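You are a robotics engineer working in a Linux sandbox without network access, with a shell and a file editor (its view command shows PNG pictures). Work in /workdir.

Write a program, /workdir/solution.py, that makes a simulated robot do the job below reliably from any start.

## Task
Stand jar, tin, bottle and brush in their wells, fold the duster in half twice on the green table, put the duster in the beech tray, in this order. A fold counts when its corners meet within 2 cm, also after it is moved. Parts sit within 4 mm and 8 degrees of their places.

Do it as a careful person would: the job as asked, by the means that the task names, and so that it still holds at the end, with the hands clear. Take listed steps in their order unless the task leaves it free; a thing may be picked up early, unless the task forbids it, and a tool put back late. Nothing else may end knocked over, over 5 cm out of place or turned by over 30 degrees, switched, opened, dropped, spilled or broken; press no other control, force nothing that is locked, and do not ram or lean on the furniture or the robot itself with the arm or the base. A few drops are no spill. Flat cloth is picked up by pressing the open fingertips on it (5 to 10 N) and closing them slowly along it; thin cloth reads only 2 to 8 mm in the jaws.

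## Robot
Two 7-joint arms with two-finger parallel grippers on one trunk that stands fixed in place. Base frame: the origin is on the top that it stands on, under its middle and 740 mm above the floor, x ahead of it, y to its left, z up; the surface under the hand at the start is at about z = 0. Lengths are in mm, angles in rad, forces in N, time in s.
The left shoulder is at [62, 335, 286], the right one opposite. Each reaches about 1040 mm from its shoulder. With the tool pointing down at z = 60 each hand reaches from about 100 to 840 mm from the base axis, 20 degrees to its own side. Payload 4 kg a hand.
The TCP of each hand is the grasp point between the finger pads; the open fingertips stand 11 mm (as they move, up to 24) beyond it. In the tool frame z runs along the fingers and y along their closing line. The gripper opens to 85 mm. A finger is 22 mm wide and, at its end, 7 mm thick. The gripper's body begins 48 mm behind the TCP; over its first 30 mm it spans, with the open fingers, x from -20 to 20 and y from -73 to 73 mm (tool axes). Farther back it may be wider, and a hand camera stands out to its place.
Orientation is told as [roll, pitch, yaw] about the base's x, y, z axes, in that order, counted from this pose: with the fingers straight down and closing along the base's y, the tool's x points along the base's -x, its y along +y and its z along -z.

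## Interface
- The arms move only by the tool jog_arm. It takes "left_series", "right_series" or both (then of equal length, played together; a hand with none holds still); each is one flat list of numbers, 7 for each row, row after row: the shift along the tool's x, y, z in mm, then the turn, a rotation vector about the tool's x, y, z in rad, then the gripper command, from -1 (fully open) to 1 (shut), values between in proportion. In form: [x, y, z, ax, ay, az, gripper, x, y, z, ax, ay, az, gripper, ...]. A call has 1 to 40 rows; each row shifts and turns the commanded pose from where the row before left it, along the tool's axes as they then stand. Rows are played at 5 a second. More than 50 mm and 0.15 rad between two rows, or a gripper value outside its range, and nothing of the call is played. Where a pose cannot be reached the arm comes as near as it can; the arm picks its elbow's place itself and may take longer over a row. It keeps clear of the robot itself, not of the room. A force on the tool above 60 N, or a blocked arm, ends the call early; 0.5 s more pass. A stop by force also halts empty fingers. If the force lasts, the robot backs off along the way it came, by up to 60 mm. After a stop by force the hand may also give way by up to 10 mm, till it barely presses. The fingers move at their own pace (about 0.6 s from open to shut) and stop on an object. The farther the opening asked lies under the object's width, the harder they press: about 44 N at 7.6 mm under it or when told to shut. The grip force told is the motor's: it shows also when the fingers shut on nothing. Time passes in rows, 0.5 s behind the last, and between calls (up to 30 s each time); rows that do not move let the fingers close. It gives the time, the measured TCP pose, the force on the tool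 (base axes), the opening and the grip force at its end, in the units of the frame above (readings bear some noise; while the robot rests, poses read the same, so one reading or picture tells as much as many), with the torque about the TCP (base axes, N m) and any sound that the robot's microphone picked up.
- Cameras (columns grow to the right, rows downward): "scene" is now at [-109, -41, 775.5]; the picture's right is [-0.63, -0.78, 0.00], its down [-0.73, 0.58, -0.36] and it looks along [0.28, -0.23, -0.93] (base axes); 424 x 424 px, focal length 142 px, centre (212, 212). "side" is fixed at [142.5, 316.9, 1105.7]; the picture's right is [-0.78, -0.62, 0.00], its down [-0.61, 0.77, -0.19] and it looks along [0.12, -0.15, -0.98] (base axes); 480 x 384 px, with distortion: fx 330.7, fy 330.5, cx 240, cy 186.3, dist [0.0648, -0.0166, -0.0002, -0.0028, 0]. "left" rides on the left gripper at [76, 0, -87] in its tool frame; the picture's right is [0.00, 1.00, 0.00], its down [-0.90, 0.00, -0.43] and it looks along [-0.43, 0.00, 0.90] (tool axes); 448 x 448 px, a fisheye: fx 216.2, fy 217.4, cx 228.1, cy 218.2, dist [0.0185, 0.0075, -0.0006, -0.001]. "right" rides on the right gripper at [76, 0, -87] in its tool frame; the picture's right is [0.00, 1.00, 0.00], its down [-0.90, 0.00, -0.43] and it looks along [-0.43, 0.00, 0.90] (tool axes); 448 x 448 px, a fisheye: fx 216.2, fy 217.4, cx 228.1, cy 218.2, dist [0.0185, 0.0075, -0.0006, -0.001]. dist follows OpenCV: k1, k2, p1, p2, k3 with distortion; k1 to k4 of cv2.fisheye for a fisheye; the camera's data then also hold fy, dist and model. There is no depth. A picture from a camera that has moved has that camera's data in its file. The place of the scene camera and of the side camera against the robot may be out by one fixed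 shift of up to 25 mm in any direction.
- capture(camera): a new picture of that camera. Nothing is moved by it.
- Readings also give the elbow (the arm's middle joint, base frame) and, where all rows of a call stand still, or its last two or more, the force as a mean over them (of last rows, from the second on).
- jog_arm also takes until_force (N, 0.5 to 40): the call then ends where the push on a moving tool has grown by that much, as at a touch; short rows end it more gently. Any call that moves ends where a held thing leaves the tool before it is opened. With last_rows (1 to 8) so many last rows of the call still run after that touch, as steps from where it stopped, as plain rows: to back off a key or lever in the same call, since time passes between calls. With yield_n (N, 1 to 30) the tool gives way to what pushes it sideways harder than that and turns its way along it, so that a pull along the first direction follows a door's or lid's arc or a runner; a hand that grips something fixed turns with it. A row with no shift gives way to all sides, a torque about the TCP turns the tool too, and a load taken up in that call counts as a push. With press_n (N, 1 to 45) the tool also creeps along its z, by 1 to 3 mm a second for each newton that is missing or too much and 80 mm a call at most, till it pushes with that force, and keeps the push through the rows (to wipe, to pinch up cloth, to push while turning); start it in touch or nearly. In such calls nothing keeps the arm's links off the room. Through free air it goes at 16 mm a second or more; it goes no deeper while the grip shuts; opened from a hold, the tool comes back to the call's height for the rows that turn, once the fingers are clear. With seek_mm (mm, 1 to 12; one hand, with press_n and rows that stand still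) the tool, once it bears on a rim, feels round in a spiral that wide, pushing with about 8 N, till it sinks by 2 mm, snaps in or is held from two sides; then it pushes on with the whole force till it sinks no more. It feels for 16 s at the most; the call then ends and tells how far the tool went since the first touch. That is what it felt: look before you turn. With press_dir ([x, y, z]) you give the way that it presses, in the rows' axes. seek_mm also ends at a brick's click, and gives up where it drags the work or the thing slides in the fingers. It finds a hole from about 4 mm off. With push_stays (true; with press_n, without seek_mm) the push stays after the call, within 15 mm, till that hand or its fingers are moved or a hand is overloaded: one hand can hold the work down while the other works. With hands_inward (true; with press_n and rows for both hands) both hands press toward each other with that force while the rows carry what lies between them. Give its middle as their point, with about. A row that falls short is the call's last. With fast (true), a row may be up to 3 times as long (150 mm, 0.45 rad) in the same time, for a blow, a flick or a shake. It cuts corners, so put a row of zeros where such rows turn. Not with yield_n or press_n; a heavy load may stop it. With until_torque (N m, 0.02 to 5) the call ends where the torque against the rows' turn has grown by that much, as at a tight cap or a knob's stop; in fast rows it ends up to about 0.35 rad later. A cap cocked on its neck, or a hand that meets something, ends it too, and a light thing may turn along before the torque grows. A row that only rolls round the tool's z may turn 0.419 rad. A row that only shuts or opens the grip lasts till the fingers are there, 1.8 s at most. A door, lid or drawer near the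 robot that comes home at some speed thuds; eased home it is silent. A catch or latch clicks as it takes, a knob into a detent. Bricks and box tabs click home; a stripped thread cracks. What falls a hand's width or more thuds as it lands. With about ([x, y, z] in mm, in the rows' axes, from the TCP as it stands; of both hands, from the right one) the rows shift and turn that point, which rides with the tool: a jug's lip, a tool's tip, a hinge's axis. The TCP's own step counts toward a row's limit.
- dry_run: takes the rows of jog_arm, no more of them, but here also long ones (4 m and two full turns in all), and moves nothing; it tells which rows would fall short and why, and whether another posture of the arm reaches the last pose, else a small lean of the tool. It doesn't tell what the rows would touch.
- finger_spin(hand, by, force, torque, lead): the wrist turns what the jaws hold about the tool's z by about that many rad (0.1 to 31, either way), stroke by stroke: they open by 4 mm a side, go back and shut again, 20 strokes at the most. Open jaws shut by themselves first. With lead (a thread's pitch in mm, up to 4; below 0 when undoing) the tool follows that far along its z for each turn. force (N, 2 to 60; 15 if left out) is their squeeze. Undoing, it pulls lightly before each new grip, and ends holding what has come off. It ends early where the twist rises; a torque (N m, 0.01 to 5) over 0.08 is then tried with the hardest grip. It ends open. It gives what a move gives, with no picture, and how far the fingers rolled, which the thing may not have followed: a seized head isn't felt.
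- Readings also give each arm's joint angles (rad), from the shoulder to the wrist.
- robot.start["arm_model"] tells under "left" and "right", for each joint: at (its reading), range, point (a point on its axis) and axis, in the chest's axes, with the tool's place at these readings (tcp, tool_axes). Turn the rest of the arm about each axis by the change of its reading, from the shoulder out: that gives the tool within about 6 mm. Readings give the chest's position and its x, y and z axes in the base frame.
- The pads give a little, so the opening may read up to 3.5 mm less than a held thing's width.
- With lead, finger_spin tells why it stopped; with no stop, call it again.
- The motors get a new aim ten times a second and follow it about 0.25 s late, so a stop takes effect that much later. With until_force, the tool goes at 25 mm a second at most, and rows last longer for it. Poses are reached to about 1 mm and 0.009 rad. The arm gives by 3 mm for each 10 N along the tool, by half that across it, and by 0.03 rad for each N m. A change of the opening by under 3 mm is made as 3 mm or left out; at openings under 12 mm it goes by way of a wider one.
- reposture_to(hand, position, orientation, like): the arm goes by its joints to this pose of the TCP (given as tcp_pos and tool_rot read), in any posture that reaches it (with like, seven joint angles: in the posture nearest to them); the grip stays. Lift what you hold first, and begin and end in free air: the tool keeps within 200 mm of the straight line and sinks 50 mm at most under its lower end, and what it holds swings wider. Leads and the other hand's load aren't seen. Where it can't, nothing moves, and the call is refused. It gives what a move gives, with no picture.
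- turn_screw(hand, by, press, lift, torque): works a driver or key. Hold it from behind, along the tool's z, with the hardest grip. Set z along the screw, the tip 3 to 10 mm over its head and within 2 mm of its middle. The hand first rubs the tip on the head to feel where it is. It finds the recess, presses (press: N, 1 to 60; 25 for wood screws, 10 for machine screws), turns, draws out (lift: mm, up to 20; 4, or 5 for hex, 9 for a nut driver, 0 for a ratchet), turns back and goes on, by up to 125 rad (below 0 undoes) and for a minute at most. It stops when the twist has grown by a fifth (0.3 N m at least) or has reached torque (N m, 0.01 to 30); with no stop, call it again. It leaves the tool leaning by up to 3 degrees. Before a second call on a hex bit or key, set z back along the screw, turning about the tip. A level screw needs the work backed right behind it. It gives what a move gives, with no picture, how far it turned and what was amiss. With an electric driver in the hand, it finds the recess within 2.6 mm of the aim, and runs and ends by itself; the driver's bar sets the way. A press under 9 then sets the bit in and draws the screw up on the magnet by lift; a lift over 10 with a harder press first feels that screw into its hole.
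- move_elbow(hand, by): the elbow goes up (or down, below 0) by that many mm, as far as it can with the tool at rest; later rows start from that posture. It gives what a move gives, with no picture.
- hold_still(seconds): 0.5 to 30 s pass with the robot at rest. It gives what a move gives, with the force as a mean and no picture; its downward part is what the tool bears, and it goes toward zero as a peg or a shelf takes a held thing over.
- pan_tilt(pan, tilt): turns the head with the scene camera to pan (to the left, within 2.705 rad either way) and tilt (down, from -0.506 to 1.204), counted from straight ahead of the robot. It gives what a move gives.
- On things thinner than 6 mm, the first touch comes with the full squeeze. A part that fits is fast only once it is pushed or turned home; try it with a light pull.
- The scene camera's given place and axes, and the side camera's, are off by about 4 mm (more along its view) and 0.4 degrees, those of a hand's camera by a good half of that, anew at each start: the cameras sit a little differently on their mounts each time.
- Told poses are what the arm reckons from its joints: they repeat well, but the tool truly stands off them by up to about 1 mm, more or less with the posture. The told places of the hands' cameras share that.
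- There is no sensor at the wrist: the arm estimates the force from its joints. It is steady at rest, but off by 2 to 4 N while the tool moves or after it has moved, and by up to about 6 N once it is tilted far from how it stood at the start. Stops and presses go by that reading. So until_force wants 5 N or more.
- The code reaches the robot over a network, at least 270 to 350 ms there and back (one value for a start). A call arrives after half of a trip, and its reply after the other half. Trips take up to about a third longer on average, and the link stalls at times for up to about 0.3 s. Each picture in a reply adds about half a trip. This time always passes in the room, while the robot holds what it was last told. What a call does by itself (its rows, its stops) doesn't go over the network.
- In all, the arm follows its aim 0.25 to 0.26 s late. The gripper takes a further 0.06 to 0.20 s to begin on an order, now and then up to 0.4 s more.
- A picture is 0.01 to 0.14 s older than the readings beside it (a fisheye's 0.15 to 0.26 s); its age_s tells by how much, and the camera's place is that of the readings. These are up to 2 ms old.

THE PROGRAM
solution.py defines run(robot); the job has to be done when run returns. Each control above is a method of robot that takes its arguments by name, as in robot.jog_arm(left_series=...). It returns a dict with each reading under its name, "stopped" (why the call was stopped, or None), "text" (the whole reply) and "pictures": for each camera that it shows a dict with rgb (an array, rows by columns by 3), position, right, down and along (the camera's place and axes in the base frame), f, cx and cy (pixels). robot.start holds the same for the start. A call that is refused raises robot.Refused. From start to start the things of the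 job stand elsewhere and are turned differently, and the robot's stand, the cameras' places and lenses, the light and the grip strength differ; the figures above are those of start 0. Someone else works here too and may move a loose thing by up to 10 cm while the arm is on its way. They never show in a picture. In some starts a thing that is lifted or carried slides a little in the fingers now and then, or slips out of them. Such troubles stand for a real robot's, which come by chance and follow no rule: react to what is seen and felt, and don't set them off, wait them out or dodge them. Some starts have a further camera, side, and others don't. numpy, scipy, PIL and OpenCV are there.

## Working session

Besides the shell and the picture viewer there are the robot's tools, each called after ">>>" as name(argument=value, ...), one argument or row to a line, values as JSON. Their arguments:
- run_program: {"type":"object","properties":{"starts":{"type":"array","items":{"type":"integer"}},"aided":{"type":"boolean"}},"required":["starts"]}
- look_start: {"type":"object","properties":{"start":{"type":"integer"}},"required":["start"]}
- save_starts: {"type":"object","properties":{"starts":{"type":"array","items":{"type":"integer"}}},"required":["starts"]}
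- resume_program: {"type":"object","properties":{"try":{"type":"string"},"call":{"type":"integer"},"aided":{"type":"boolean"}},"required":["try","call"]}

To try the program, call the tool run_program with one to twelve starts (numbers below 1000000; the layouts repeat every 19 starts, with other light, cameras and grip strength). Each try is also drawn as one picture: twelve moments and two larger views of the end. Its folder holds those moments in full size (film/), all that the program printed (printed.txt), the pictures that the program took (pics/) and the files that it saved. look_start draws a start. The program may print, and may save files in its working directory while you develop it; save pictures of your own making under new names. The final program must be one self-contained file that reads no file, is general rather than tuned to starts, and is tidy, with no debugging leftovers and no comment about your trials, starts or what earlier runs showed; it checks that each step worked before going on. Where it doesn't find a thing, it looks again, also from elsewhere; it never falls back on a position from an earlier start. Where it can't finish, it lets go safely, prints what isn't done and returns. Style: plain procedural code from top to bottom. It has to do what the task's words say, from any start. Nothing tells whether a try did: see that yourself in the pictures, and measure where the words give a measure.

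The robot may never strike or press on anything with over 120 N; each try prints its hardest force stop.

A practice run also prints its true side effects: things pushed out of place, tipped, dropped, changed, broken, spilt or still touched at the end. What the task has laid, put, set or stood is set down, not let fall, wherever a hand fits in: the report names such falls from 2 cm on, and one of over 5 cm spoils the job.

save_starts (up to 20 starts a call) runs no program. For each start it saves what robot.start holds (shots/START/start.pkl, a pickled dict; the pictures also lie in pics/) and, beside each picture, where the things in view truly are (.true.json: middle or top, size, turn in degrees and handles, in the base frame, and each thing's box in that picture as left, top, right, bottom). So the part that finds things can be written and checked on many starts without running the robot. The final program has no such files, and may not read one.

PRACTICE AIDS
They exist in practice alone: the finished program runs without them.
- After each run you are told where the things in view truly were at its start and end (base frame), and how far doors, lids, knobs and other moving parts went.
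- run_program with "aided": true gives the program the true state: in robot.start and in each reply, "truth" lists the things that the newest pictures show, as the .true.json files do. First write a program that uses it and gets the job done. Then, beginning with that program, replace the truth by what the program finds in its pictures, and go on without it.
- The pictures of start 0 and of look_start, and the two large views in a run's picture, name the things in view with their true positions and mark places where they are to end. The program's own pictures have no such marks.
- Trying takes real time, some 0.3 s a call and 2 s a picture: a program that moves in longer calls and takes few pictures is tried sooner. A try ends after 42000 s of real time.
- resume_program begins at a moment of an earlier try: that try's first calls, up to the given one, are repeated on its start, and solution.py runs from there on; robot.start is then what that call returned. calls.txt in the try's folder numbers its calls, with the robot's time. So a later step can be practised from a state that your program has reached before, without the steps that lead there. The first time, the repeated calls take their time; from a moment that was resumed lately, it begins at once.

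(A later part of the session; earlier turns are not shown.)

```bash
cd /workdir; cat src/c_motion.py src/d_vision.py
```

```text
# ---------------------------------------------------------------- motion

def note(reply):
    """Keep the readings of a reply."""
    arm["readings"] = reply
    for hand in HANDS:
        axes = Rotation.from_euler("xyz", reply[hand + "_tool_rot"]).as_matrix() @ TOOL_DOWN
        arm[hand, "pose"] = np.array(reply[hand + "_tcp_pos"], float), axes
    return reply


def pose_of(hand):
    return arm[hand, "pose"]


def aim_of(hand):
    """The pose from which the next row counts: it differs from the true one while the hand presses."""
    return arm.get((hand, "aim"), pose_of(hand))


def opening_of(hand):
    return arm["readings"][hand + "_opening"]


def shifted(pose, shift):
    return pose[0] + shift, pose[1]


def rows_along(paths, openings, step):
    """Cut the hands' paths into rows of equal number."""
    rows = {hand: [] for hand in paths}
    now = {hand: aim_of(hand) + (arm[hand, "opening"],) for hand in paths}
    for index in range(len(next(iter(paths.values())))):
        goal = {hand: tuple(paths[hand][index]) + (openings[hand][index],) for hand in paths}
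        turns = {hand: turn_between(now[hand][1], goal[hand][1]) for hand in paths}
        count = max(max(1, math.ceil(norm(goal[hand][0] - now[hand][0]) / step), math.ceil(norm(turns[hand]) / 0.14))
                    for hand in paths)
        for hand in paths:
            for part in range(count):
                axes = now[hand][1] @ turn(turns[hand] * part / count)
                opening = now[hand][2] + (goal[hand][2] - now[hand][2]) * (part + 1) / count
                rows[hand].append([*((goal[hand][0] - now[hand][0]) / count @ axes), *(turns[hand] / count),
                                   np.clip(1 - opening / 42.5, -1, 1)])
        now = goal
    return rows


def jog(paths, openings=None, step=45.0, pressing=False, **options):
    """Take the hands through their lists of poses together. Tells whether they got to the end."""
    if openings is None:
        openings = {hand: [arm[hand, "opening"]] * len(paths[hand]) for hand in paths}
    rows = rows_along(paths, openings, step)
    arrived = True
    for first in range(0, len(next(iter(rows.values()))), 40):
        series = {hand + "_series": [float(v) for row in rows[hand][first:first + 40] for v in row] for hand in rows}
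        reply = note(arm["robot"].jog_arm(**series, **options))
        for hand in rows:
            arm[hand, "opening"] = 42.5 * (1 - series[hand + "_series"][-1])
            arm.pop((hand, "aim"), None)
        if reply["stopped"] or "out of reach" in reply["text"]:
            arrived = False
            break
    if arrived and pressing:
        for hand in paths:
            arm[hand, "aim"] = tuple(paths[hand][-1])
    return arrived


def move(hand, *poses, opening=None, **options):
    """Take one hand through these poses in straight lines."""
    opening = arm[hand, "opening"] if opening is None else opening
    arm[hand, "opening"] = opening
    return jog({hand: poses}, **options)


def set_opening(hand, opening, rows=1):
    """Open or shut a hand where it stands."""
    return move(hand, *[aim_of(hand)] * rows, opening=opening)


def to_polar(hand, pose):
    """A pose as seen from the arm's foot: bearing, radius, height, lean outward and sideways, spin."""
    offset = at_height(pose[0] - SHOULDER[hand])
    bearing, lean = angle_of(offset), lean_of(pose[1])
    return np.array([bearing, norm(offset), pose[0][2], lean @ heading(bearing), lean @ across(heading(bearing)),
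                     wrap(facing_of(pose[1]) - bearing)])


def from_polar(hand, polar):
    bearing, radius, height, outward, sideways, spin = np.moveaxis(np.asarray(polar, float), -1, 0)
    way = heading(bearing)
    lean = way * outward[..., None] + across(way) * sideways[..., None]
    return at_height(SHOULDER[hand] + way * radius[..., None], height), tool_axes(bearing + spin, lean)


def polar_ends(hand, goal):
    """The present pose and the goal in polar terms, with the spins counted as the wrist joint counts them."""
    start, end = to_polar(hand, aim_of(hand)), to_polar(hand, goal)
    present = -SIDE[hand] * arm["readings"][hand + "_joint angles"][6]
    start[5] = present + wrap(start[5] - present)
    wrist_bearing = angle_of(elbow_and_wrist(hand, goal)[1] - SHOULDER[hand])
    wanted = wrap(facing_of(goal[1]) - wrist_bearing)
    end[5] = wanted + wrap(end[5] - wanted)
    return start, end


def polar_path(hand, stations):
    """Poses along curves round the arm's foot through these polar stations."""
    polars = []
    for a, b in zip(stations, stations[1:]):
        positions, axes = from_polar(hand, np.linspace(a, b, 11))
        length = max(norm(np.diff(positions, axis=0)).max() / 44,
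                     max(norm(turn_between(p, q)) for p, q in zip(axes, axes[1:])) / 0.135)
        polars += list(np.linspace(a, b, 1 + max(1, math.ceil(10 * length)))[1:])
    return from_polar(hand, np.array(polars))


def travel(hand, goal, opening=None, lowest=150.0, step=45.0):
    """Swing a hand to a pose by a low way that keeps it, and what it holds, clear of everything."""
    start, end = polar_ends(hand, goal)
    hull = np.concatenate([hand_hull(arm[hand, "opening"] if opening is None else opening), arm[hand, "load"]])
    ways = []
    for floor in (lowest, lowest + 25, lowest + 50, lowest + 80, lowest + 120):
        first, last = (np.r_[s[:2], max(s[2], floor), s[3:]] for s in (start, end))
        for radius, rise in ((None, 0), (300, 0), (400, 0), (520, 0), (300, 120), (400, 120), (520, 120)):
            between = [first + (last - first) * s for s in (0.2, 0.8) if radius]
            stations = [first, *(np.r_[s[0], radius, s[2] + rise, s[3:]] for s in between), last]
            path = polar_path(hand, [first] + stations)
            points = in_base(path, hull)
            cost = np.max(strain(hand, path) + tight(room_gap(hand, path), 15, 60)
                          + tight(arm_gap(hand, path, pose_of(OTHER[hand])), 25, 80)
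                          + 3 * tight(np.minimum(things_gap(points), points[..., 2].min(-1)), 5, 16))
            ways.append((max(cost, 0.4) + 0.2 * bool(radius) + floor / 1000, stations))
            if cost < 0.4:
                break
    stations = min(ways, key=lambda way: way[0])[1]
    path = polar_path(hand, [start] + [s for s in stations if norm(s - start) > 0 and norm(s - end) > 0] + [end])
    if not move(hand, *zip(*path), opening=opening, step=step):
        if arm["readings"]["stopped"]:
            raise Trouble(f"the {hand} hand was stopped on its way: {arm['readings']['stopped']}")
        reposture(hand, goal)
    raise_elbow(hand, 130)


def raise_elbow(hand, slack):
    """Bring the elbow back up if it has swung aside by more than `slack`."""
    stray = elbow_and_wrist(hand, pose_of(hand))[0] - arm["readings"][hand + "_elbow"]
    if norm(stray) > slack and stray[2] > 6:
        note(arm["robot"].move_elbow(hand=hand, by=float(stray[2])))


def reposture(hand, goal):
    """Go to a pose in free air by the joints, ending with the elbow up."""
    angles = Rotation.from_matrix(goal[1] @ TOOL_DOWN).as_euler("xyz")
    try:
        note(arm["robot"].reposture_to(hand=hand, position=goal[0].tolist(), orientation=angles.tolist(),
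                                       like=joint_angles(hand, goal).tolist()))
    except arm["robot"].Refused as refusal:
        raise Trouble(f"the {hand} hand cannot get there: {refusal}") from refusal
    arm.pop((hand, "aim"), None)


def choose_parks():
    """Give each arm a high pose on its own side that is out of the other's way."""
    scene["park"] = {}
    for hand in HANDS:
        bearings = SIDE[hand] * np.arange(1.6, -0.1, -0.1)
        poses = from_polar(hand, [[bearing, 300, 330, 0, 0, 0] for bearing in bearings])
        gaps = room_gap(hand, poses)
        best = int(np.argmax(gaps >= min(100, gaps.max())))
        scene["park"][hand] = poses[0][best], poses[1][best]


def park(hand):
    if norm(pose_of(hand)[0] - scene["park"][hand][0]) > 20:
        travel(hand, scene["park"][hand])
        raise_elbow(hand, 70)


def go(hand, goal, **options):
    """Travel to a pose with the other arm parked."""
    park(OTHER[hand])
    travel(hand, goal, **options)


# ---------------------------------------------------------------- cameras

def project(view, points):
    """The pixels (column, row) of points of the base frame."""
    x, y, z = np.moveaxis((np.asarray(points, float) - view["position"]) @ view["axes"], -1, 0)
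    if view.get("model") == "fisheye":
        radius = np.hypot(x, y) + 1e-9
        angle = np.arctan2(radius, z)
        scale = angle * np.polyval([*view["dist"][::-1], 1], np.minimum(angle, 1.5) ** 2) / radius
    else:
        scale = 1 / np.maximum(z, 1e-3)
    return np.stack([view["f"] * x * scale + view["cx"], view.get("fy", view["f"]) * y * scale + view["cy"]], -1)


def sample(image, pixels):
    """The image's values at these pixels; 0 outside it."""
    flat = np.clip(pixels, -9, 9999).reshape(-1, 2).astype(np.float32)
    padded = np.zeros((-(-len(flat) // 1024) * 1024, 2), np.float32)
    padded[:len(flat)] = flat
    values = cv2.remap(image, padded.reshape(-1, 1024, 2), None, cv2.INTER_LINEAR)
    return values.reshape(len(padded), *image.shape[2:])[:len(flat)].reshape(pixels.shape[:-1] + image.shape[2:])


def make_view(picture, camera):
    """A picture with its camera's data, and a mask of the part that the robot does not hide."""
    view = dict(picture, camera=camera, position=np.array(picture["position"], float),
                axes=Rotation.from_matrix(np.stack([picture[k] for k in ("right", "down", "along")], 1)).as_matrix(),
                rgb=np.asarray(picture["rgb"])[..., :3].astype(np.float32))
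    rows, columns = view["rgb"].shape[:2]
    free = np.zeros((rows, columns), np.uint8)
    free[2:-2, 2:-2] = 1
    if camera in HANDS:
        row, column = np.mgrid[:rows, :columns]
        free[np.hypot(row - view["cy"], column - view["cx"]) > 1.1 * view["f"]] = 0
        low, aside = (row - view["cy"]) / view["f"], np.abs(column - view["cx"]) / view["f"]
        between_fingers = (aside < opening_of(camera) / 270 - 0.02) & (low < 0.5)
        free[(low > 0.07 + 0.6 * np.maximum(aside - 0.55, 0)) & ~between_fingers] = 0
        view["tool"] = pose_of(camera)[1]
        view["position"] += view["tool"] @ scene.get((camera, "mount"), np.zeros(3))
    balls = [(ball[:3], ball[3]) for ball in MAST if camera in HANDS]
    for hand in HANDS:
        balls += list(zip(*arm_balls(hand, pose_of(hand))))[:9 if hand == camera else None]
    for middle, radius in balls:
        way = middle - view["position"]
        if way @ view["axes"][:, 2] > 1.5 * radius:
            rim = circle_edges(middle, unit(way), 1.15 * radius)[:, 0]
            cv2.fillConvexPoly(free, np.clip(project(view, rim), -3000, 3000).astype(np.int32), 0)
    view["free"] = free.astype(np.float32)
    view.update(colours_of(view["rgb"]))
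    return view


def capture(camera):
    return make_view(arm["robot"].capture(camera=camera)["pictures"][camera], camera)


def above(value, limit, softness):
    """A soft step from 0 to 1 where the value passes the limit."""
    return 0.5 + 0.5 * np.tanh((value - limit) / softness)


def colours_of(rgb):
    """For each colour that matters here, how surely (0 to 1) each pixel shows it."""
    red, light, blue = np.moveaxis(np.log(rgb + 6), -1, 0)
    red, blue = red - light, blue - light
    plain = above(red, -0.09, 0.04) * above(-red, -0.2, 0.06) * above(blue, -0.33, 0.08) * above(-blue, -0.1, 0.05)
    return {"felt": above(-red, 0.14, 0.07) * above(-blue, -0.05, 0.06) * above(blue - red, -0.1, 0.1),
            "wood": above(red, 0.04, 0.07) * above(red - blue, 0.25, 0.1),
            "blue": above(blue, 0.1, 0.06) * above(blue - red, 0.25, 0.1),
            "red": above(red, 0.5, 0.15) * above(red + blue, 0.4, 0.15),
            "yellow": above(-blue - 1.6 * red, 0.22, 0.1) * above(red, -0.06, 0.04) * above(light, 4.3, 0.2),
            "amber": above(red, 0.3, 0.1) * above(-red - blue, -0.45, 0.15) * above(-light, -4.9, 0.2),
            "pale": plain * above(light, 4.65, 0.15),
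            "black": plain * above(-light, -4.7, 0.15),
            "dark": above(-light, -4.45, 0.2)}


def look_at(target, distance, hands=HANDS, slant=0.0, side=None, spin=None):
    """Take a picture with a hand's camera this far from the target.

    As nearly as the arm can, it looks down at this slant, from this side, with the hand spun this far.
    """
    facings, leans, sides = (a.ravel() for a in np.meshgrid(np.arange(20) * np.pi / 10, [0.0, 0.1, 0.2, 0.35, 0.55, 0.75],
                                                            np.arange(12) * np.pi / 6))
    best = None
    for hand in hands:
        bearing = angle_of(target - SHOULDER[hand])
        axes = tool_axes(bearing + facings, leans[:, None] * heading(bearing + sides))
        poses = target - axes[..., 2] * distance - axes @ CAMERA_AT, axes
        hull, spins = np.concatenate([hand_hull(85), arm[hand, "load"]]), wrap(facings)
        costs = (3 * pose_cost(hand, poses) + np.abs(leans - slant) + tight(things_gap(in_base(poses, hull)), 15, 30)
                 + 0.03 * np.abs(spins - to_polar(hand, pose_of(hand))[5]) + norm(poses[0] - pose_of(hand)[0]) / 5000
                 + (0.1 * spins ** 2 if spin is None else 0.5 * np.abs(spins - spin))
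                 + (0 if side is None else 0.2 * np.abs(wrap(bearing + sides - side))))
        index = np.argmin(costs)
        if best is None or costs[index] < best[0]:
            best = costs[index], hand, (poses[0][index], axes[index])
    cost, hand, pose = best
    if cost > 4:
        raise Trouble("no camera can be brought there")
    go(hand, pose, opening=None if len(arm[hand, "load"]) else 85.0)
    return capture(hand)


def grid(middle, half, step, z=0.0):
    """Points of a level square; the first index runs along x, the second along y."""
    steps = np.arange(-half, half + step / 2, step)
    return at_height(np.stack(np.meshgrid(middle[0] + steps, middle[1] + steps, indexing="ij"), -1), z)


def seen_from_above(views, points, *colours, spread=0):
    """How surely these points show each colour, as a mean over the views that see them; 0 where none does."""
    total, weights = 0.0, 0.0
    for view in views:
        pixels, way = project(view, points), points - view["position"]
        weight = sample(view["free"], pixels) * (view["f"] * unit(way)[..., 2] / norm(way)) ** 4
        images = [ndimage.maximum_filter(view[colour], 1 + 2 * spread) for colour in colours]
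        total, weights = total + np.array([sample(image, pixels) for image in images]) * weight, weights + weight
    return total / (weights + 1e-6)


def inside(along, beside, length, width, step=4.0):
    """1 inside a rectangle and 0 outside it, with a soft edge."""
    return (np.clip((length / 2 - np.abs(along)) / step + 0.5, 0, 1)
            * np.clip((width / 2 - np.abs(beside)) / step + 0.5, 0, 1))


def best_match(maps, points, areas, reach, angles, allowed=True):
    """Slide and turn a pattern, one area for each map, to where the maps' means over the areas are greatest."""
    step = points[1, 0, 0] - points[0, 0, 0]
    offsets = grid((0, 0), step * math.ceil(reach / step), step)
    best = (-np.inf, None, None)
    for angle in angles:
        kernels = areas(offsets @ heading(angle), offsets @ across(heading(angle)))
        score = sum(cv2.filter2D(values.astype(np.float32), -1, (kernel / kernel.sum()).astype(np.float32),
                                 borderType=cv2.BORDER_CONSTANT) for values, kernel in zip(maps, kernels)) / len(maps)
        score = np.where(allowed, score, -1)
        index = np.unravel_index(np.argmax(score), score.shape)
        if score[index] > best[0]:
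            best = float(score[index]), points[index], float(angle)
    return best


def circle_edges(middle, axis, radius):
    """Points round a circle, and its direction at each."""
    first = unit(np.cross(axis, [0.3, 0.5, 0.8]))
    angles = np.linspace(0, 2 * np.pi, int(1.5 * radius) + 8, endpoint=False)[:, None]
    spokes = np.cos(angles) * first + np.sin(angles) * np.cross(axis, first)
    return np.stack([middle + radius * spokes, np.cross(axis, spokes)], 1)


def box_edges(box, z):
    """Points round a level rectangle, and its direction at each."""
    middle, angle, length, width = box
    edges = []
    for quarter, (long, wide) in enumerate([(length, width), (width, length)] * 2):
        way = heading(angle + quarter * np.pi / 2)
        edges += [(at_height(middle, z) + way * s + across(way) * wide / 2, way) for s in np.arange(2 - long / 2, long / 2, 4)]
    return np.array(edges)


def snap(view, edges, pivot, reach, swing=0.0, rise=False):
    """Shift a thing's edges, and turn them about the pivot, until they lie on steps of colour.

    Gives the mean contrast across the edges, the shift and the turn.
    """
    edges = edges[sample(view["free"], project(view, edges[:, 0])) > 0.9]
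    if len(edges) < 12:
        return 0.0, np.zeros(3), 0.0
    rays = edges[:, 0] - view["position"]
    sideways = unit(np.cross(edges[:, 1], rays)) * norm(rays)[:, None] / view["f"]
    sides = edges[:, 0] - pivot + np.array([sideways, -sideways])
    image = cv2.GaussianBlur(np.sqrt(view["rgb"]), (0, 0), 0.6)

    def contrast(shifts, angle):
        values = sample(image, project(view, sides @ turn(UP * angle).T + pivot + shifts[:, None, None]))
        return np.log1p(norm(values[:, 0] - values[:, 1])).mean(-1)

    shifts = grid((0, 0), reach, 1.0).reshape(-1, 3)
    angles = np.linspace(-swing, swing, 1 + 2 * math.ceil(swing * norm(sides).max() / 2))
    table = np.array([contrast(shifts, angle) for angle in angles])
    row, column = np.unravel_index(np.argmax(table), table.shape)
    start, scale = np.r_[shifts[column], angles[row]], np.array([1, 1, 2.0 * rise, 0.01 * (swing > 0)])
    fit = minimize(lambda p: -contrast((start + p * scale)[None, :3], start[3] + p[3] * scale[3])[0], np.zeros(4),
                   method="Nelder-Mead", options=dict(initial_simplex=np.eye(5, 4), xatol=0.03, fatol=1e-4))
    found = start + fit.x * scale
    return -fit.fun, found[:3], found[3]
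```

```bash
cd /workdir; cat src/e_survey.py
```

```text
# ---------------------------------------------------------------- the table and what stands on it

TABLE_SIZE, TABLE_BORDER = (1400.0, 800.0), 25.0
HOLDER_SIZE, HOLDER_TOP, WELL_FLOOR = (205.0, 68.0), 28.0, 8.0
BOARD_SIZE, BOARD_TOP = (210.0, 100.0), 8.0
TRAY_SIZE, TRAY_TOP, TRAY_FLOOR = (205.0, 205.0), 26.0, 4.0

# The four things from foot to top, as bands: (height at its start, at its end, radius at its start, at its end, colour).
BANDS = {"jar": [(0, 41, 23, 23, "pale"), (41, 54, 22, 22, "black")],
         "tin": [(0, 19, 19, 19, "yellow"), (19, 43, 19, 19, "pale"), (43, 60, 19, 19, "yellow"), (60, 69, 18, 18, "pale")],
         "bottle": [(0, 18, 15, 15, "amber"), (18, 46, 15, 15, "pale"), (46, 56, 15, 15, "amber"),
                    (56, 68, 15, 8, "amber"), (68, 84, 9, 9, "black")],
         "brush": [(0, 52, 11, 11, "red"), (52, 63, 9, 9, None), (63, 84, 9, 12, "pale"), (84, 90, 12, 10, "pale")]}
RADIUS = {name: bands[0][2] for name, bands in BANDS.items()}
HEIGHT = {name: bands[-1][1] for name, bands in BANDS.items()}
WELL_AT = {"jar": -69.9, "tin": -14.7, "bottle": 33.8, "brush": 77.2}


def find_table(views):
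    """Fit the table's felt into the views."""
    length, width = np.array(TABLE_SIZE) - 2 * TABLE_BORDER
    points = grid((0, 0), 1300, 10)
    felt, wood = seen_from_above(views, points, "felt", "wood")
    score, middle, angle = best_match([felt - wood], points, lambda a, b: [inside(a, b, length, width, 10)],
                                      790, np.radians(np.arange(0, 180, 1.5)))
    if score < 0.3:
        raise Trouble("the green table is not in view")
    scene["table"] = middle, angle, *TABLE_SIZE


def keep_box(name, match, size, height, least):
    score, middle, angle = match
    if score < least:
        raise Trouble(f"the {name} is not in view")
    scene["solids"][name] = (at_height(middle), angle, *size), height


def find_holder(views, middle, half):
    """Find the holder: a wooden bar with four dark wells, with felt round it."""
    def areas(along, beside):
        wells = sum(np.clip((RADIUS[name] - np.hypot(along - at, beside)) / 3 + 0.5, 0, 1) for name, at in WELL_AT.items())
        top = inside(along, beside, *HOLDER_SIZE)
        return top - wells, wells, inside(along, beside, *np.add(HOLDER_SIZE, 30)) - top

    points = grid(middle, half, 3, HOLDER_TOP)
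    felt, wood, dark = seen_from_above(views, points, "felt", "wood", "dark")
    match = best_match([wood * (1 - dark), dark * (1 - felt), felt], points, areas, 130, np.radians(np.arange(0, 360, 4)))
    keep_box("holder", match, HOLDER_SIZE, HOLDER_TOP, 0.5)


def find_board(views, middle, half):
    """Find the board: a pale top with a narrow wooden rim."""
    def areas(along, beside):
        top, whole = inside(along, beside, *np.subtract(BOARD_SIZE, 10)), inside(along, beside, *BOARD_SIZE)
        return top, whole - top, inside(along, beside, *np.add(BOARD_SIZE, 24)) - whole

    points = grid(middle, half, 3, BOARD_TOP)
    felt, wood, pale = seen_from_above(views, points, "felt", "wood", "pale")
    match = best_match([pale - felt, wood, felt], points, areas, 135, np.radians(np.arange(0, 180, 3)))
    keep_box("board", match, BOARD_SIZE, BOARD_TOP, 0.4)


def find_tray(views, middle, half):
    """Find the tray: a square of light wood with felt round it."""
    def areas(along, beside):
        whole = inside(along, beside, *TRAY_SIZE)
        return whole, inside(along, beside, *np.add(TRAY_SIZE, 24)) - whole

    points = grid(middle, half, 3, TRAY_TOP - 6)
    felt, wood, pale, dark = seen_from_above(views, points, "felt", "wood", "pale", "dark")
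    match = best_match([np.minimum(wood + pale, 1) * (1 - dark) - felt, felt], points, areas, 165, np.radians(np.arange(0, 90, 2)))
    keep_box("tray", match, TRAY_SIZE, TRAY_TOP, 0.55)


def largest_part(mask):
    labels, count = ndimage.label(mask)
    return labels == 1 + np.argmax(np.bincount(labels.ravel(), minlength=count + 2)[1:])


def find_duster(views, middle, half):
    """Find the box that holds the duster: the largest blue patch on the table."""
    points = grid(middle, half, 5, 15)
    blue = (seen_from_above(views, points, "blue")[0] > 0.5) & (box_distance(points, scene["table"]) < 0)
    blue = largest_part(ndimage.binary_closing(blue & (feet_gap(points) > 5), iterations=3))
    if blue.sum() < 200:
        raise Trouble("the duster is not in view")
    centre, size, degrees = cv2.minAreaRect(points[blue][:, :2].astype(np.float32))
    scene["solids"]["duster"] = (at_height(centre), math.radians(degrees), *size), 80.0


def well_of(name):
    middle, angle = scene["solids"]["holder"][0][:2]
    return at_height(middle + heading(angle) * WELL_AT[name], WELL_FLOOR)


def fit_holder(view, reach=8.0, rise=False):
    """Fit the holder's rim and its empty wells to a close view. Gives the contrast, the middle of its top and its angle."""
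    box = scene["solids"]["holder"][0]
    edges = [circle_edges(at_height(well_of(name), HOLDER_TOP), UP, RADIUS[name] + 1) for name in BANDS if not in_well(name)]
    middle = at_height(box[0], HOLDER_TOP)
    contrast, shift, angle = snap(view, np.concatenate(edges + [box_edges(box, HOLDER_TOP)]), middle, reach, reach / 130, rise)
    return contrast, middle + shift, box[1] + angle


def ground(points):
    """The height of what a thing would stand on at these points."""
    gaps = [box_distance(points, scene["solids"][name][0]) for name in ("holder", "board")]
    return np.select([gaps[0] < 0, gaps[1] < 6], [WELL_FLOOR, BOARD_TOP], 0.0)


def lying_foot(name, middles, axis):
    """The middle of the thing's foot when it lies along the axis with its middle over these points."""
    under = [BOARD_TOP * (box_distance(middles + axis * s * HEIGHT[name], scene["solids"]["board"][0]) < 0) for s in (-0.35, 0, 0.35)]
    return at_height(middles, np.maximum(under[1], (under[0] + under[2]) / 2) + RADIUS[name]) - axis * HEIGHT[name] / 2


def in_well(name):
    return name in scene and scene[name][1][2] > 0.9 and norm((scene[name][0] - well_of(name))[:2]) < 7


def keep_item(name, foot, axis):
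    """Note where a thing stands or lies: the middle of its foot, and the way to its top."""
    scene[name] = foot, axis
    width, lying = 2 * RADIUS[name], axis[2] < 0.5
    box = foot + axis * HEIGHT[name] / 2, angle_of(axis), HEIGHT[name] if lying else width, width
    scene["solids"][name] = box, foot[2] + (RADIUS[name] if lying else HEIGHT[name])


def item_scores(name, views, feet, axis):
    """How well (0 to 1) the views show the thing's colours on it and not beside it, were its foot at these places."""
    bands = [band for band in BANDS[name] if band[4]]
    totals, weights = ({band[4]: 0.0 for band in bands} for _ in range(2))
    top, top_radius = feet + axis * HEIGHT[name], bands[-1][3]
    for view in views:
        way = view["position"] - (feet + top) / 2
        along = unit(way) @ axis
        toward = unit(unit(way) - axis * along[:, None])
        side = np.cross(axis, toward)
        spokes = np.array([toward + side, toward * 1.4, toward - side]) / 1.4
        beyond = top + 7 * axis - toward * (top_radius + 5) * along[:, None]
        patches = [([top + spokes * top_radius * s for s in (-0.7, 0.7)],
                    [beyond, top + side * (top_radius + 6), top - side * (top_radius + 6)],
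                    bands[-1][4], np.maximum(along, 0) ** 2)]
        for low, high, wide, narrow, colour in bands:
            on = [feet + axis * (low + (high - low) * s) + spokes * (wide + (narrow - wide) * s) for s in (0.25, 0.75)]
            off = [feet + axis * (low + high) / 2 + side * (wide + 6) * s for s in (-1, 1)] + [beyond] * (high == HEIGHT[name])
            patches.append((on, off, colour, (1 - along ** 2) * (high - low) / 20))
        for on, off, colour, size in patches:
            on = np.concatenate(on)
            pixels = project(view, on)
            weight = sample(view["free"], pixels) * size * (400 / norm(way)) ** 4
            weight *= (on[..., 2] > HOLDER_TOP) | (box_distance(on, scene["solids"]["holder"][0]) > 0)
            spill = sample(view[colour], project(view, off)).mean(0)
            totals[colour] += np.sum(sample(view[colour], pixels) * weight, 0) * (1 - 0.6 * spill)
            weights[colour] += np.sum(weight, 0)
    return np.prod([totals[colour] / (weights[colour] + 0.2) + 0.01 for colour in totals], 0) ** (1 / len(totals))


def find_item(name, views, middle, half):
    """Find one of the four things, standing or lying."""
    points = grid(middle, half, 4).reshape(-1, 3)
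    points = points[(box_distance(points, scene["table"]) < 10) & (feet_gap(points) > 15)]
    for other in BANDS:
        if other != name and other in scene:
            points = points[box_distance(points, scene["solids"][other][0]) > 0]
    feet = at_height(points, ground(points))
    scores = item_scores(name, views, feet, UP)
    best = scores.max(), feet[np.argmax(scores)], UP
    middles = feet + UP * RADIUS[name]
    likely = np.prod(seen_from_above(views, middles, *{band[4] for band in BANDS[name] if band[4]}, spread=7), 0)
    middles = middles[np.argsort(-likely)[:600]]
    for axis in heading(np.radians(np.arange(0, 360, 10))):
        feet = lying_foot(name, middles, axis)
        scores = item_scores(name, views, feet, axis)
        if scores.max() > best[0]:
            best = scores.max(), feet[np.argmax(scores)], axis
    if best[0] < 0.3:
        raise Trouble(f"the {name} is not in view")
    keep_item(name, *best[1:])
    return best[0]


def fit_item(name, view, reach=8.0):
    """Fit the thing's outline and bands to a close view. Gives the contrast, its foot and its axis."""
    foot, axis = scene[name]
    heights, radii = np.array([[band[:2], band[2:4]] for band in BANDS[name]], float).transpose(1, 0, 2).reshape(2, -1)
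    middle = foot + axis * HEIGHT[name] / 2
    edges = [circle_edges(foot + axis * z, axis, r) for z, r in sorted(set(zip(heights, radii)))]
    side = np.cross(axis, unit(middle - view["position"]))
    if norm(side) > 0.35:
        edges += [[(foot + axis * z + sign * unit(side) * np.interp(z, heights, radii), axis)
                   for z in np.arange(2, HEIGHT[name], 3)] for sign in (-1, 1)]
    edges = np.concatenate(edges)
    sight = edges[:, :1] + unit(view["position"] - edges[:, :1]) * np.arange(2, 100, 2)[:, None] - foot
    hidden = norm(np.cross(sight, axis)) < np.interp(sight @ axis, heights, radii, left=0, right=0) - 0.3
    sunk = (edges[:, 0, 2] < HOLDER_TOP) & (box_distance(edges[:, 0], scene["solids"]["holder"][0]) < 0)
    contrast, shift, angle = snap(view, edges[~hidden.any(1) & ~sunk], middle, reach, 0.25 * (axis[2] < 0.5))
    axis = turn(UP * angle) @ axis
    return contrast, middle + shift - axis * HEIGHT[name] / 2, axis


def sweep_table():
    """Pictures of all of the table that the hands can reach."""
    views = []
    for hand in HANDS:
        outermost = to_polar(hand, scene["park"][hand])[0]
        for bearing in np.linspace(-SIDE[hand] * 0.9, min(1.3, abs(outermost)) * SIDE[hand], 3):
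            pose = from_polar(hand, [bearing, 370, 400, -0.15, 0, 0])
            if box_distance(pose[0], scene["table"]) < 60:
                go(hand, pose, opening=85.0)
                views.append(capture(hand))
    return views


def survey():
    """Find everything on the table."""
    views = sweep_table()
    middle = scene["table"][0]
    for find in (find_holder, find_board, find_tray):
        find(views, middle, 750)
    find_duster(views, middle, 750)
    board = scene["solids"]["board"][0][0]
    for hand in HANDS[::-1]:
        views.append(look_at(board + UP * 30, 320, slant=0.55, side=angle_of(SHOULDER[hand] - board)))
    for name in BANDS:
        scene.pop(name, None)
    for name in ("tin", "brush", "jar", "bottle"):
        find_item(name, views, middle, 750)
        scene[name, "views"] = views


def begin(robot):
    """Take in the state at the start and bring both arms to their parks."""
    arm.clear()
    scene.clear()
    arm["robot"], scene["solids"] = robot, {}
    note(robot.start)
    for hand in HANDS:
        arm[hand, "opening"], arm[hand, "load"] = 85.0, NO_LOAD
    find_table([make_view(picture, camera) for camera, picture in robot.start["pictures"].items() if camera != "side"])
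    choose_parks()
    for hand in sorted(HANDS, key=lambda h: -SIDE[h] * pose_of(h)[0][1]):
        reposture(hand, scene["park"][hand])
```

```bash
cd /workdir; cat src/f_items.py; cat dev/harness.py dev/lib.py dev/x3.py dev/build.sh
```

```text
# ---------------------------------------------------------------- jar, tin, bottle and brush

UPRIGHT = turn(np.arange(24)[:, None] * np.pi / 12 * UP)


def look_at_holder(hand, spin=None):
    """Look straight down on the holder and fit it. Gives the view, the middle of its top and its angle."""
    for _ in range(3):
        middle = at_height(scene["solids"]["holder"][0][0], HOLDER_TOP)
        view = look_at(middle, 240, [hand], spin=spin)
        contrast, found, angle = fit_holder(view, rise=True)
        print("holder", round(contrast, 2), (found - middle).round(1))  # DEBUG
        if contrast > 0.9 and abs(found[2] - HOLDER_TOP) < 12:
            move_holder(found, angle)
            return view, found, angle
        find_holder([view], middle, 270)
    raise Trouble("the holder cannot be made out")


def move_holder(middle, angle):
    """Note the holder's place, and that of the things in it."""
    filled = [name for name in BANDS if in_well(name)]
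    scene["solids"]["holder"] = (at_height(middle), angle, *HOLDER_SIZE), HOLDER_TOP
    for name in filled:
        keep_item(name, well_of(name), UP)


def calibrate(hand):
    """Find how the hand's camera sits on its mount, from two opposite views of the holder."""
    if (hand, "mount") in scene:
        return
    looks = [look_at_holder(hand, spin) for spin in (-1.4, 1.4)]
    terms = [np.c_[view["tool"], -np.eye(3, 2)] for view, _, _ in looks] + [0.05 * np.eye(3, 5)]
    targets = [UP * HOLDER_TOP - found for _, found, _ in looks] + [np.zeros(3)]
    solution = np.linalg.lstsq(np.concatenate(terms), np.concatenate(targets), rcond=None)[0]
    print("mount", hand, solution.round(1))  # DEBUG
    if norm(solution[:3]) > 12:
        raise Trouble("the two views of the holder do not agree")
    scene[hand, "mount"] = solution[:3]
    move_holder(solution[3:], looks[0][2] + wrap(looks[1][2] - looks[0][2]) / 2)


def item_hull(name, grip):
    """Points round the thing in the tool's frame, when it is held with this grip."""
    points = [circle_edges(UP * z, UP, RADIUS[name])[::3, 0] for z in (0, HEIGHT[name] / 2, HEIGHT[name])]
    return (np.concatenate(points) - grip[0]) @ grip[1]


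def lying_frames(axes, sign):
    """The frames of a lying thing: x up or down, z toward its top."""
    return np.stack([sign * UP + 0 * axes, sign * np.cross(axes, UP), axes], -1)


def grips_of(name, leans):
    """Ways to take the thing as it is: the tool's pose in the thing's own frame, the frames it may count in, a cost."""
    axis, radius = scene[name][1], RADIUS[name]
    if axis[2] > 0.5:
        return [(tip_pose(UP * (27 + 11 * abs(pitch)), tool_axes(0.0, (pitch, 0, 0)), 2 * radius), UPRIGHT, 2 * abs(pitch))
                for pitch in (0.0, -0.2, 0.2, -0.4, 0.4)]
    return [(tip_pose(np.array([-sign * (radius - spare - 11 * math.sin(abs(lean))), 0, 0.43 * HEIGHT[name]]),
                      tool_axes(0.0, (sign * (np.pi / 2 - lean), 0, 0)), 2 * radius),
             lying_frames(axis[None], sign), 0.3 * abs(lean - np.mean(leans)) + (spare - 3) / 10)
            for sign in (-1, 1) for lean in leans for spare in (3, 8, 11) if spare + 5 * abs(lean) < radius]


def grip_pose(foot, frames, grip):
    return foot + frames @ grip[0], frames @ grip[1]


def grip_cost(hand, name, poses, opening):
    """How hard it is to stand at these poses round the thing with the fingers this far open."""
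    points = in_base(poses, hand_hull(opening))
    spin = wrap(facing_of(poses[1]) - angle_of(poses[0] - SHOULDER[hand]))
    return (pose_cost(hand, poses) + tight(things_gap(points, (name, "board", "holder")), 3, 16) + 0.02 * spin ** 2
            + tight(things_gap(points, set(scene["solids"]) - {"board", "holder"}), 0.5, 3)
            + tight(points[..., 16:, 2].min(-1), 5, 15))


def free_spots(name):
    """Places on the felt with room round them, from which a hand can take the thing on to its well."""
    spots = grid(scene[name][0], 400, 40).reshape(-1, 3)
    spots = spots[(things_gap(spots[:, None], (name,)) > 80) & (box_distance(spots, scene["table"]) < -90) & (feet_gap(spots) > 110)]
    costs = []
    for hand in HANDS:
        ends = np.concatenate([spots, well_of(name)[None]]) + UP * 50
        cost = pose_cost(hand, (ends, tool_axes(angle_of(ends - SHOULDER[hand]))))
        costs.append(cost[:-1] + cost[-1])
    costs = np.min(costs, 0) + norm(spots - scene[name][0]) / 1500
    return [(spots[index], costs[index]) for index in np.argsort(costs)[:25]]


def plan_move(name, hands, goals, lying=False):
    """The easiest way to take the thing and stand or lay it on one of the goals (place, cost)."""
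    best = {"cost": np.inf}
    for hand in hands:
        for grip, frames, extra in grips_of(name, np.arange(-0.4, 0.41, 0.2) if lying else np.arange(0.4, 1.11, 0.1)):
            takes = grip_pose(scene[name][0], frames, grip)
            take_costs = grip_cost(hand, name, takes, 2 * RADIUS[name] + 22) + extra + 0.1 * ((hand, "mount") not in scene)
            take = np.argmin(take_costs)
            for place, place_cost in goals:
                if take_costs[take] + place_cost >= best["cost"]:
                    break
                foot, ends = place, UPRIGHT
                if lying:
                    axis = across(unit(at_height(place - SHOULDER[hand]))) * SIDE[hand]
                    foot, ends = lying_foot(name, place, axis), lying_frames(axis[None], frames[0, 2, 0])
                put_costs = grip_cost(hand, name, grip_pose(foot, ends, grip), 2 * RADIUS[name] + 14)
                if take_costs[take] + place_cost + put_costs.min() < best["cost"]:
                    best = dict(cost=take_costs[take] + place_cost + put_costs.min(), hand=hand, grip=grip, foot=foot,
                                take=(takes[0][take], takes[1][take]), frame=ends[np.argmin(put_costs)])
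    return best


def plan_for(name, hands=HANDS):
    """Into the well if that can be done; else upright onto the felt; else laid so that it can be set upright next."""
    standing = scene[name][1][2] > 0.5
    plans = [dict(plan_move(name, hands, [(well_of(name), 0.0)]), to_well=True)] if standing else []
    if not standing or plans[0]["cost"] > 1:
        plans.append(plan_move(name, hands, [(spot, cost + standing) for spot, cost in free_spots(name)]))
    if not standing and plans[0]["cost"] > 1.2:
        plans.append(plan_move(name, hands, [(spot, cost + 1) for spot, cost in free_spots(name)], lying=True))
    plan = min(plans, key=lambda option: option["cost"])
    if plan["cost"] > 4:
        raise Trouble(f"no hand can get at the {name}")
    return plan


def look_at_item(name, hand):
    """Look straight down on the thing and note exactly where it is."""
    foot, axis = scene[name]
    middle = foot + axis * HEIGHT[name] / 2
    view = look_at(at_height(middle, scene["solids"][name][1]), 210, [hand])
    score = find_item(name, scene[name, "views"] + [view], middle, 24)
    contrast, foot, axis = fit_item(name, view)
    print("top", name, round(score, 2), round(contrast, 2), (foot + axis * HEIGHT[name] / 2).round(1), axis.round(2))  # DEBUG
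    if contrast < 0.4:
        raise Trouble(f"the {name} is not where it was")
    keep_item(name, foot, axis)


def pick_item(name, plan):
    """Take the thing, after a last look at it from between the fingers."""
    hand, take, width = plan["hand"], plan["take"], 2 * RADIUS[name]
    standing = scene[name][1][2] > 0.5
    go(hand, shifted(take, -take[1][:, 2] * (HEIGHT[name] - 10 if standing else 60)), opening=min(width + 36, 85.0))
    view = capture(hand)
    contrast, foot, axis = fit_item(name, view)
    score = item_scores(name, [view], foot[None], axis)[0]
    print("near", name, round(score, 2), round(contrast, 2), (foot - scene[name][0]).round(1))  # DEBUG
    if contrast + score < 1.1 or norm(foot - scene[name][0]) > (6.5 if standing else 10):
        raise Trouble(f"the {name} is not where it was")
    if not move(hand, take, opening=width + 22, until_force=8):
        if norm(pose_of(hand)[0] - take[0]) > 7:
            raise Trouble(f"the fingers met something on their way to the {name}")
        move(hand, shifted(pose_of(hand), UP * 2))
    set_opening(hand, width - 8, 3)
    print("held", name, opening_of(hand), arm["readings"][hand + "_finger_force"])  # DEBUG
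    if abs(opening_of(hand) - width + 1) > 4:
        raise Trouble(f"the {name} is not in the fingers")
    arm[hand, "load"] = item_hull(name, plan["grip"])
    del scene["solids"][name], scene[name]


def check_hold(name, hand):
    if opening_of(hand) < 2 * RADIUS[name] - 5.5:
        raise Trouble(f"the {name} has slipped out of the fingers")


def foot_height(plan):
    """How high the foot of the held thing is."""
    position, axes = pose_of(plan["hand"])
    return (position - axes @ plan["grip"][1].T @ plan["grip"][0])[2]


def release_item(name, hand, foot, axis):
    """Let go of the thing and rise clear of it."""
    set_opening(hand, 2 * RADIUS[name] + 14, 2)
    arm[hand, "load"] = NO_LOAD
    keep_item(name, foot, axis)
    move(hand, shifted(pose_of(hand), UP * HEIGHT[name]))


def set_on_felt(name, plan):
    hand, put = plan["hand"], grip_pose(plan["foot"], plan["frame"], plan["grip"])
    go(hand, shifted(put, UP * 25), lowest=put[0][2] + 25)
    check_hold(name, hand)
    move(hand, shifted(put, -UP * 6), until_force=5)
    print("stood", round(foot_height(plan), 1))  # DEBUG
    release_item(name, hand, plan["foot"], plan["frame"][:, 2])


def stand_in_well(name, plan):
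    """Lower the held thing into its well, feeling for the well if it meets the rim."""
    hand = plan["hand"]
    for attempt in range(4):
        if attempt:
            look_at_holder(hand)
        frames = turn(UP * scene["solids"]["holder"][0][1]) @ UPRIGHT
        puts = grip_pose(well_of(name), frames, plan["grip"])
        inward = unit(at_height(scene["solids"]["holder"][0][0] - well_of(name)))
        frame = frames[np.argmin(grip_cost(hand, name, puts, 2 * RADIUS[name] + 14) - 0.15 * frames[..., 0] @ inward)]
        over = shifted(grip_pose(well_of(name), frame, plan["grip"]), UP * 42)
        go(hand, over, lowest=over[0][2])
        check_hold(name, hand)
        contrast, middle, _ = fit_holder(capture(hand), 4.0)
        shift = norm((middle - scene["solids"]["holder"][0][0])[:2])
        print("over", name, round(contrast, 2), (middle - scene["solids"]["holder"][0][0]).round(1))  # DEBUG
        if contrast < 0.6 or shift > 3:
            continue
        move(hand, shifted(over, -UP * 48), until_force=7)
        height = foot_height(plan)
        print("down", round(height, 1), arm["readings"][hand + "_contact_force"])  # DEBUG
        if height > HOLDER_TOP - 5:
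            move(hand, *[pose_of(hand)] * 3, press_n=10, seek_mm=5, press_dir=(-UP @ pose_of(hand)[1]).tolist())
            print("seek", round(foot_height(plan), 1), arm["readings"][hand + "_contact_force"])  # DEBUG
        elif height > WELL_FLOOR + 2:
            move(hand, shifted(pose_of(hand), UP * (WELL_FLOOR - 4 - height)), until_force=10)
        check_hold(name, hand)
        if foot_height(plan) < max(HOLDER_TOP - 10, height - 12):
            release_item(name, hand, well_of(name), UP)
            return
        move(hand, over)
    raise Trouble(f"the {name} does not go into its well")


def check_well(name, hand):
    """Look whether the thing stands in its well."""
    view = look_at_holder(hand)[0]
    contrast, foot, _ = fit_item(name, view)
    print("well", name, round(contrast, 2), (foot - well_of(name)).round(1))  # DEBUG
    if contrast < 0.4 or norm(foot - well_of(name)) > 6.5:
        raise Trouble(f"the {name} is not seen in its well")


def move_item(name):
    """Take the thing one step on: into its well, or upright onto the felt."""
    hand = plan_for(name)["hand"]
    calibrate(hand)
    look_at_item(name, hand)
    plan = plan_for(name, [hand])
    print("plan", name, hand, round(plan["cost"], 2), plan.get("to_well"), lean_of(plan["take"][1]).round(2))  # DEBUG
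    pick_item(name, plan)
    if plan.get("to_well"):
        stand_in_well(name, plan)
        check_well(name, hand)
    else:
        set_on_felt(name, plan)
        scene[name, "views"] = [look_at(scene["solids"][name][0][0], 280, [hand], slant=0.55)]


def free_hands():
    """Set down what the hands hold, open them and lift them clear."""
    for hand in HANDS:
        if arm[hand, "opening"] < 50 and opening_of(hand) > 0.5:
            if len(arm[hand, "load"]) and opening_of(hand) > arm[hand, "opening"] + 2.5:
                points = in_base(pose_of(hand), np.concatenate([arm[hand, "load"], hand_hull(60)]))
                shifts = grid((0, 0), 160, 20).reshape(-1, 3)
                lowered = points - UP * points[:, 2].min() + shifts[:, None]
                clear = (things_gap(lowered) > 10) & (box_distance(lowered[:, 0], scene["table"]) < -50)
                move(hand, shifted(pose_of(hand), UP * max(0, 110 - points[:, 2].min())))
                move(hand, shifted(pose_of(hand), shifts[np.argmin(norm(shifts) + 1000 * ~clear)]))
            move(hand, shifted(pose_of(hand), -UP * max(pose_of(hand)[0][2] - 24, 0)), until_force=6)
        arm[hand, "load"] = NO_LOAD
        if arm[hand, "opening"] < 85:
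            set_opening(hand, min(opening_of(hand) + 20, 85.0), 2)
        if pose_of(hand)[0][2] < 150:
            move(hand, (at_height(pose_of(hand)[0], 160), pose_of(hand)[1]))


def stand_in_wells():
    """Stand the four things in their wells, in their order."""
    failures = 0
    for _ in range(24):
        try:
            if not scene.get("surveyed"):
                survey()
                scene["surveyed"] = True
            waiting = [name for name in BANDS if not in_well(name)]
            if not waiting:
                return
            move_item(waiting[0])
        except Trouble as trouble:
            failures, scene["surveyed"] = failures + 1, False
            print(f"Looking again: {trouble}.")
            free_hands()
            if failures > 8:
                break
    raise Trouble("not all four things could be stood in their wells")


# ================= development harness
import time, pickle, traceback
class Spy:
    def __init__(s,robot):
        s.r=robot; s.start=robot.start; s.Refused=robot.Refused; s.n=0; s.truth=robot.start.get('truth'); s.k=0; s.quiet=False; s.t0=time.time()
    def __getattr__(s,name):
        f=getattr(s.r,name)
        def g(**k):
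            r=f(**k); s.n+=1
            if r.get('truth'): s.truth=r['truth']
            odd=[l for l in r['text'].split('\n') if not l.startswith(('left_','right_','chest','head','time','left joints','right joints','truth'))and l.strip() and 'as much as was asked' not in l and 'sank and bears' not in l]
            if name=='capture':
                s.k+=1
                if not s.quiet: print(f'   [{s.n}] picture v{s.k:03d} {k["camera"]}')
                pickle.dump(dict(picture=r['pictures'][k['camera']],camera=k['camera'],truth=r.get('truth'),readings={a:b for a,b in arm['readings'].items() if a not in('pictures','truth')},
                                 scene={a:b for a,b in scene.items() if 'views' not in a}),open(f'v{s.k:03d}.pkl','wb'))
            elif odd and name!='dry_run': print(f'   [{s.n}] {name} t={r.get("time_s")}',[o[:200] for o in odd])
            return r
        return g
def truth(name):
    T=arm['robot'].truth; T=T['things'] if isinstance(T,dict) else T
    for t in T:
        if name in t['name'] and 'centre' in t: return t
def show(h):
    r=arm['readings']; print('   ',h,r[h+'_tcp_pos'],r[h+'_tool_rot'],'F',r[h+'_contact_force'],'open',r[h+'_opening'],'ff',r[h+'_finger_force'],r[h+'_joint angles'],'elbow off',round(float(norm(elbow_and_wrist(h,pose_of(h))[0]-r[h+'_elbow']))))
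def clock(tag=''): print(f'   == {tag} call {arm["robot"].n} sim {arm["readings"]["time_s"]} wall {time.time()-arm["robot"].t0:.0f}')

import builtins
_log=open('log.txt','w')
def print(*a,**k):
    """everything goes to log.txt; only marked lines to the console"""
    builtins.print(*a,file=_log,flush=True)
    if a and isinstance(a[0],str) and a[0].startswith(('Looking','TROUBLE','Not ','!')): builtins.print(*a)
import glob,pickle,sys,json,os,time
sys.path.insert(0,'/workdir/dev')
for _f in sorted(glob.glob('/workdir/src/[a-y]_*.py')): exec(compile(open(_f).read(),_f,'exec'))
from layouts import load
def start_views(i):
    s=pickle.load(open(f'/workdir/shots/{i}/start.pkl','rb')); note(s)
    return {c:make_view(p,c) for c,p in s['pictures'].items()}
def bgr(im): return np.clip(im,0,255).astype(np.uint8)[...,::-1].copy()
def sheet(ims,n,out='/workdir/out/t.png',scale=1):
    H=max(i.shape[0] for i in ims); W=max(i.shape[1] for i in ims)
    ims=[cv2.copyMakeBorder(i,0,H-i.shape[0],0,W-i.shape[1],0) for i in ims]
    while len(ims)%n: ims.append(ims[0]*0)
    im=np.vstack([np.hstack(ims[k:k+n]) for k in range(0,len(ims),n)])
    cv2.imwrite(out,cv2.resize(im,None,fx=scale,fy=scale,interpolation=cv2.INTER_AREA if scale<1 else cv2.INTER_CUBIC))
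def pkl(path):
    d=pickle.load(open(path,'rb')); note(d['readings']); scene.update(d['scene']); v=make_view(d['picture'],d['camera']); v['truth']=d.get('truth'); return v
def run_views(run,ks=None):
    fs=sorted(glob.glob(f'/workdir/runs/{run}/v*.pkl'))
    return [pkl(f) for k,f in enumerate(fs,1) if ks is None or k in ks]
def run(robot):
    spy=Spy(robot); spy.quiet=True
    begin(spy)
    try: stand_in_wells()
    except Trouble as t: print('TROUBLE',t)
    clock('end')
cd /workdir; cat src/[a-y]_*.py $1 > solution.py
```

```bash
cd /workdir; ls runs | tail -15; for s in 21 36; do echo "=== $s"; cut -c1-220 runs/027_start$s/log.txt; done
```

```text
026_start31
026_start32
026_start35
027_start20
027_start21
027_start24
027_start25
027_start28
027_start30
027_start33
027_start34
027_start35
027_start36
027_start37
027_start50
=== 21
holder 1.6 [-4.3  3.  -6.2]
holder 1.6 [ 3.2 -3.6 -6.4]
mount right [  2.4   0.9  -6.3 260.9  60.7]
top jar 0.87 1.19 [457.2 115.4  35. ] [0. 0. 1.]
plan jar right 0.0 True [-0. -0.  0.]
near jar 0.78 1.33 [-0.7  0.3  0. ]
held jar 45.6 21.0
over jar 1.33 [ 0.1  0.2 28. ]
down 11.4 [1.0, -0.8, 0.6]
holder 1.55 [ 0.1 -0.1  0. ]
well jar 1.25 [-0.3  1.6  0. ]
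top tin 0.75 1.4 [417.7 -66.8  42.5] [0. 0. 1.]
plan tin right 0.02 True [-0. -0.  0.]
near tin 0.75 1.33 [0.6 0.3 0. ]
held tin 38.0 22.9
   [45] jog_arm t=133.0 ['stopped in row 8 (right hand): the held thing left the tool; the commanded pose is now the measured one']
Looking again: the right hand was stopped on its way: stopped in row 8 (right hand): the held thing left the tool; the commanded pose is now the measured one.
top tin 0.72 1.85 [371.6 -11.7  34.5] [0. 0. 1.]
plan tin right 0.02 True [-0. -0.  0.]
near tin 0.79 1.4 [ 0.9 -0.5  0. ]
held tin 38.0 23.8
over tin 1.21 [-2.  -1.9 28. ]
down 26.2 [0.7, -0.2, 0.2]
   [77] jog_arm t=229.6 ['the right tool went since the first touch: [-0.9, -1.6, -18.2]']
seek 7.8 [0.8, -1.9, 1.3]
holder 1.46 [-1.7 -1.1  0.5]
well tin 1.5 [ 1.  -0.6  0. ]
top bottle 0.77 0.97 [539.9 -14.2  15. ] [ 1.   -0.03  0.  ]
plan bottle right 0.28 None [ 0.4  -0.01  0.  ]
near bottle 0.56 1.15 [ 7.4 -0.6  0. ]
held bottle 29.6 20.2
   [88] jog_arm t=254.6 ['stopped in row 10 (right hand): the held thing left the tool; the commanded pose is now the measured one']
Looking again: the right hand was stopped on its way: stopped in row 10 (right hand): the held thing left the tool; the commanded pose is now the measured one.
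Looking again: no hand can get at the jar.
Looking again: no hand can get at the jar.
Looking again: no hand can get at the jar.
Looking again: no hand can get at the jar.
Looking again: no hand can get at the jar.
Looking again: no hand can get at the jar.
Looking again: no hand can get at the jar.
TROUBLE not all four things could be stood in their wells
   == end call 210 sim 635.0 wall 689
=== 36
holder 1.78 [ 3.8  2.5 -0.3]
holder 1.8 [-2.9 -2.4 -0.7]
mount left [  1.9   0.5  -0.5 277.7 170.9]
top jar 0.93 0.75 [404.1 335.1  27. ] [0. 0. 1.]
plan jar left 0.0 True [-0. -0.  0.]
near jar 0.75 1.43 [-2.4  0.8  0. ]
held jar 45.3 37.0
   [29] jog_arm t=94.8 ['stopped in row 4 (left hand): the held thing left the tool; the commanded pose is now the measured one']
Looking again: the left hand was stopped on its way: stopped in row 4 (left hand): the held thing left the tool; the commanded pose is now the measured one.
Looking again: no hand can get at the jar.
Looking again: no hand can get at the jar.
Looking again: no hand can get at the jar.
top jar 0.94 1.68 [316.5 288.4  23. ] [ 0.3  -0.95  0.  ]
Looking again: no hand can get at the jar.
Looking again: no hand can get at the jar.
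Looking again: no hand can get at the jar.
Looking again: no hand can get at the jar.
Looking again: no hand can get at the jar.
TROUBLE not all four things could be stood in their wells
   == end call 163 sim 515.0 wall 586
```

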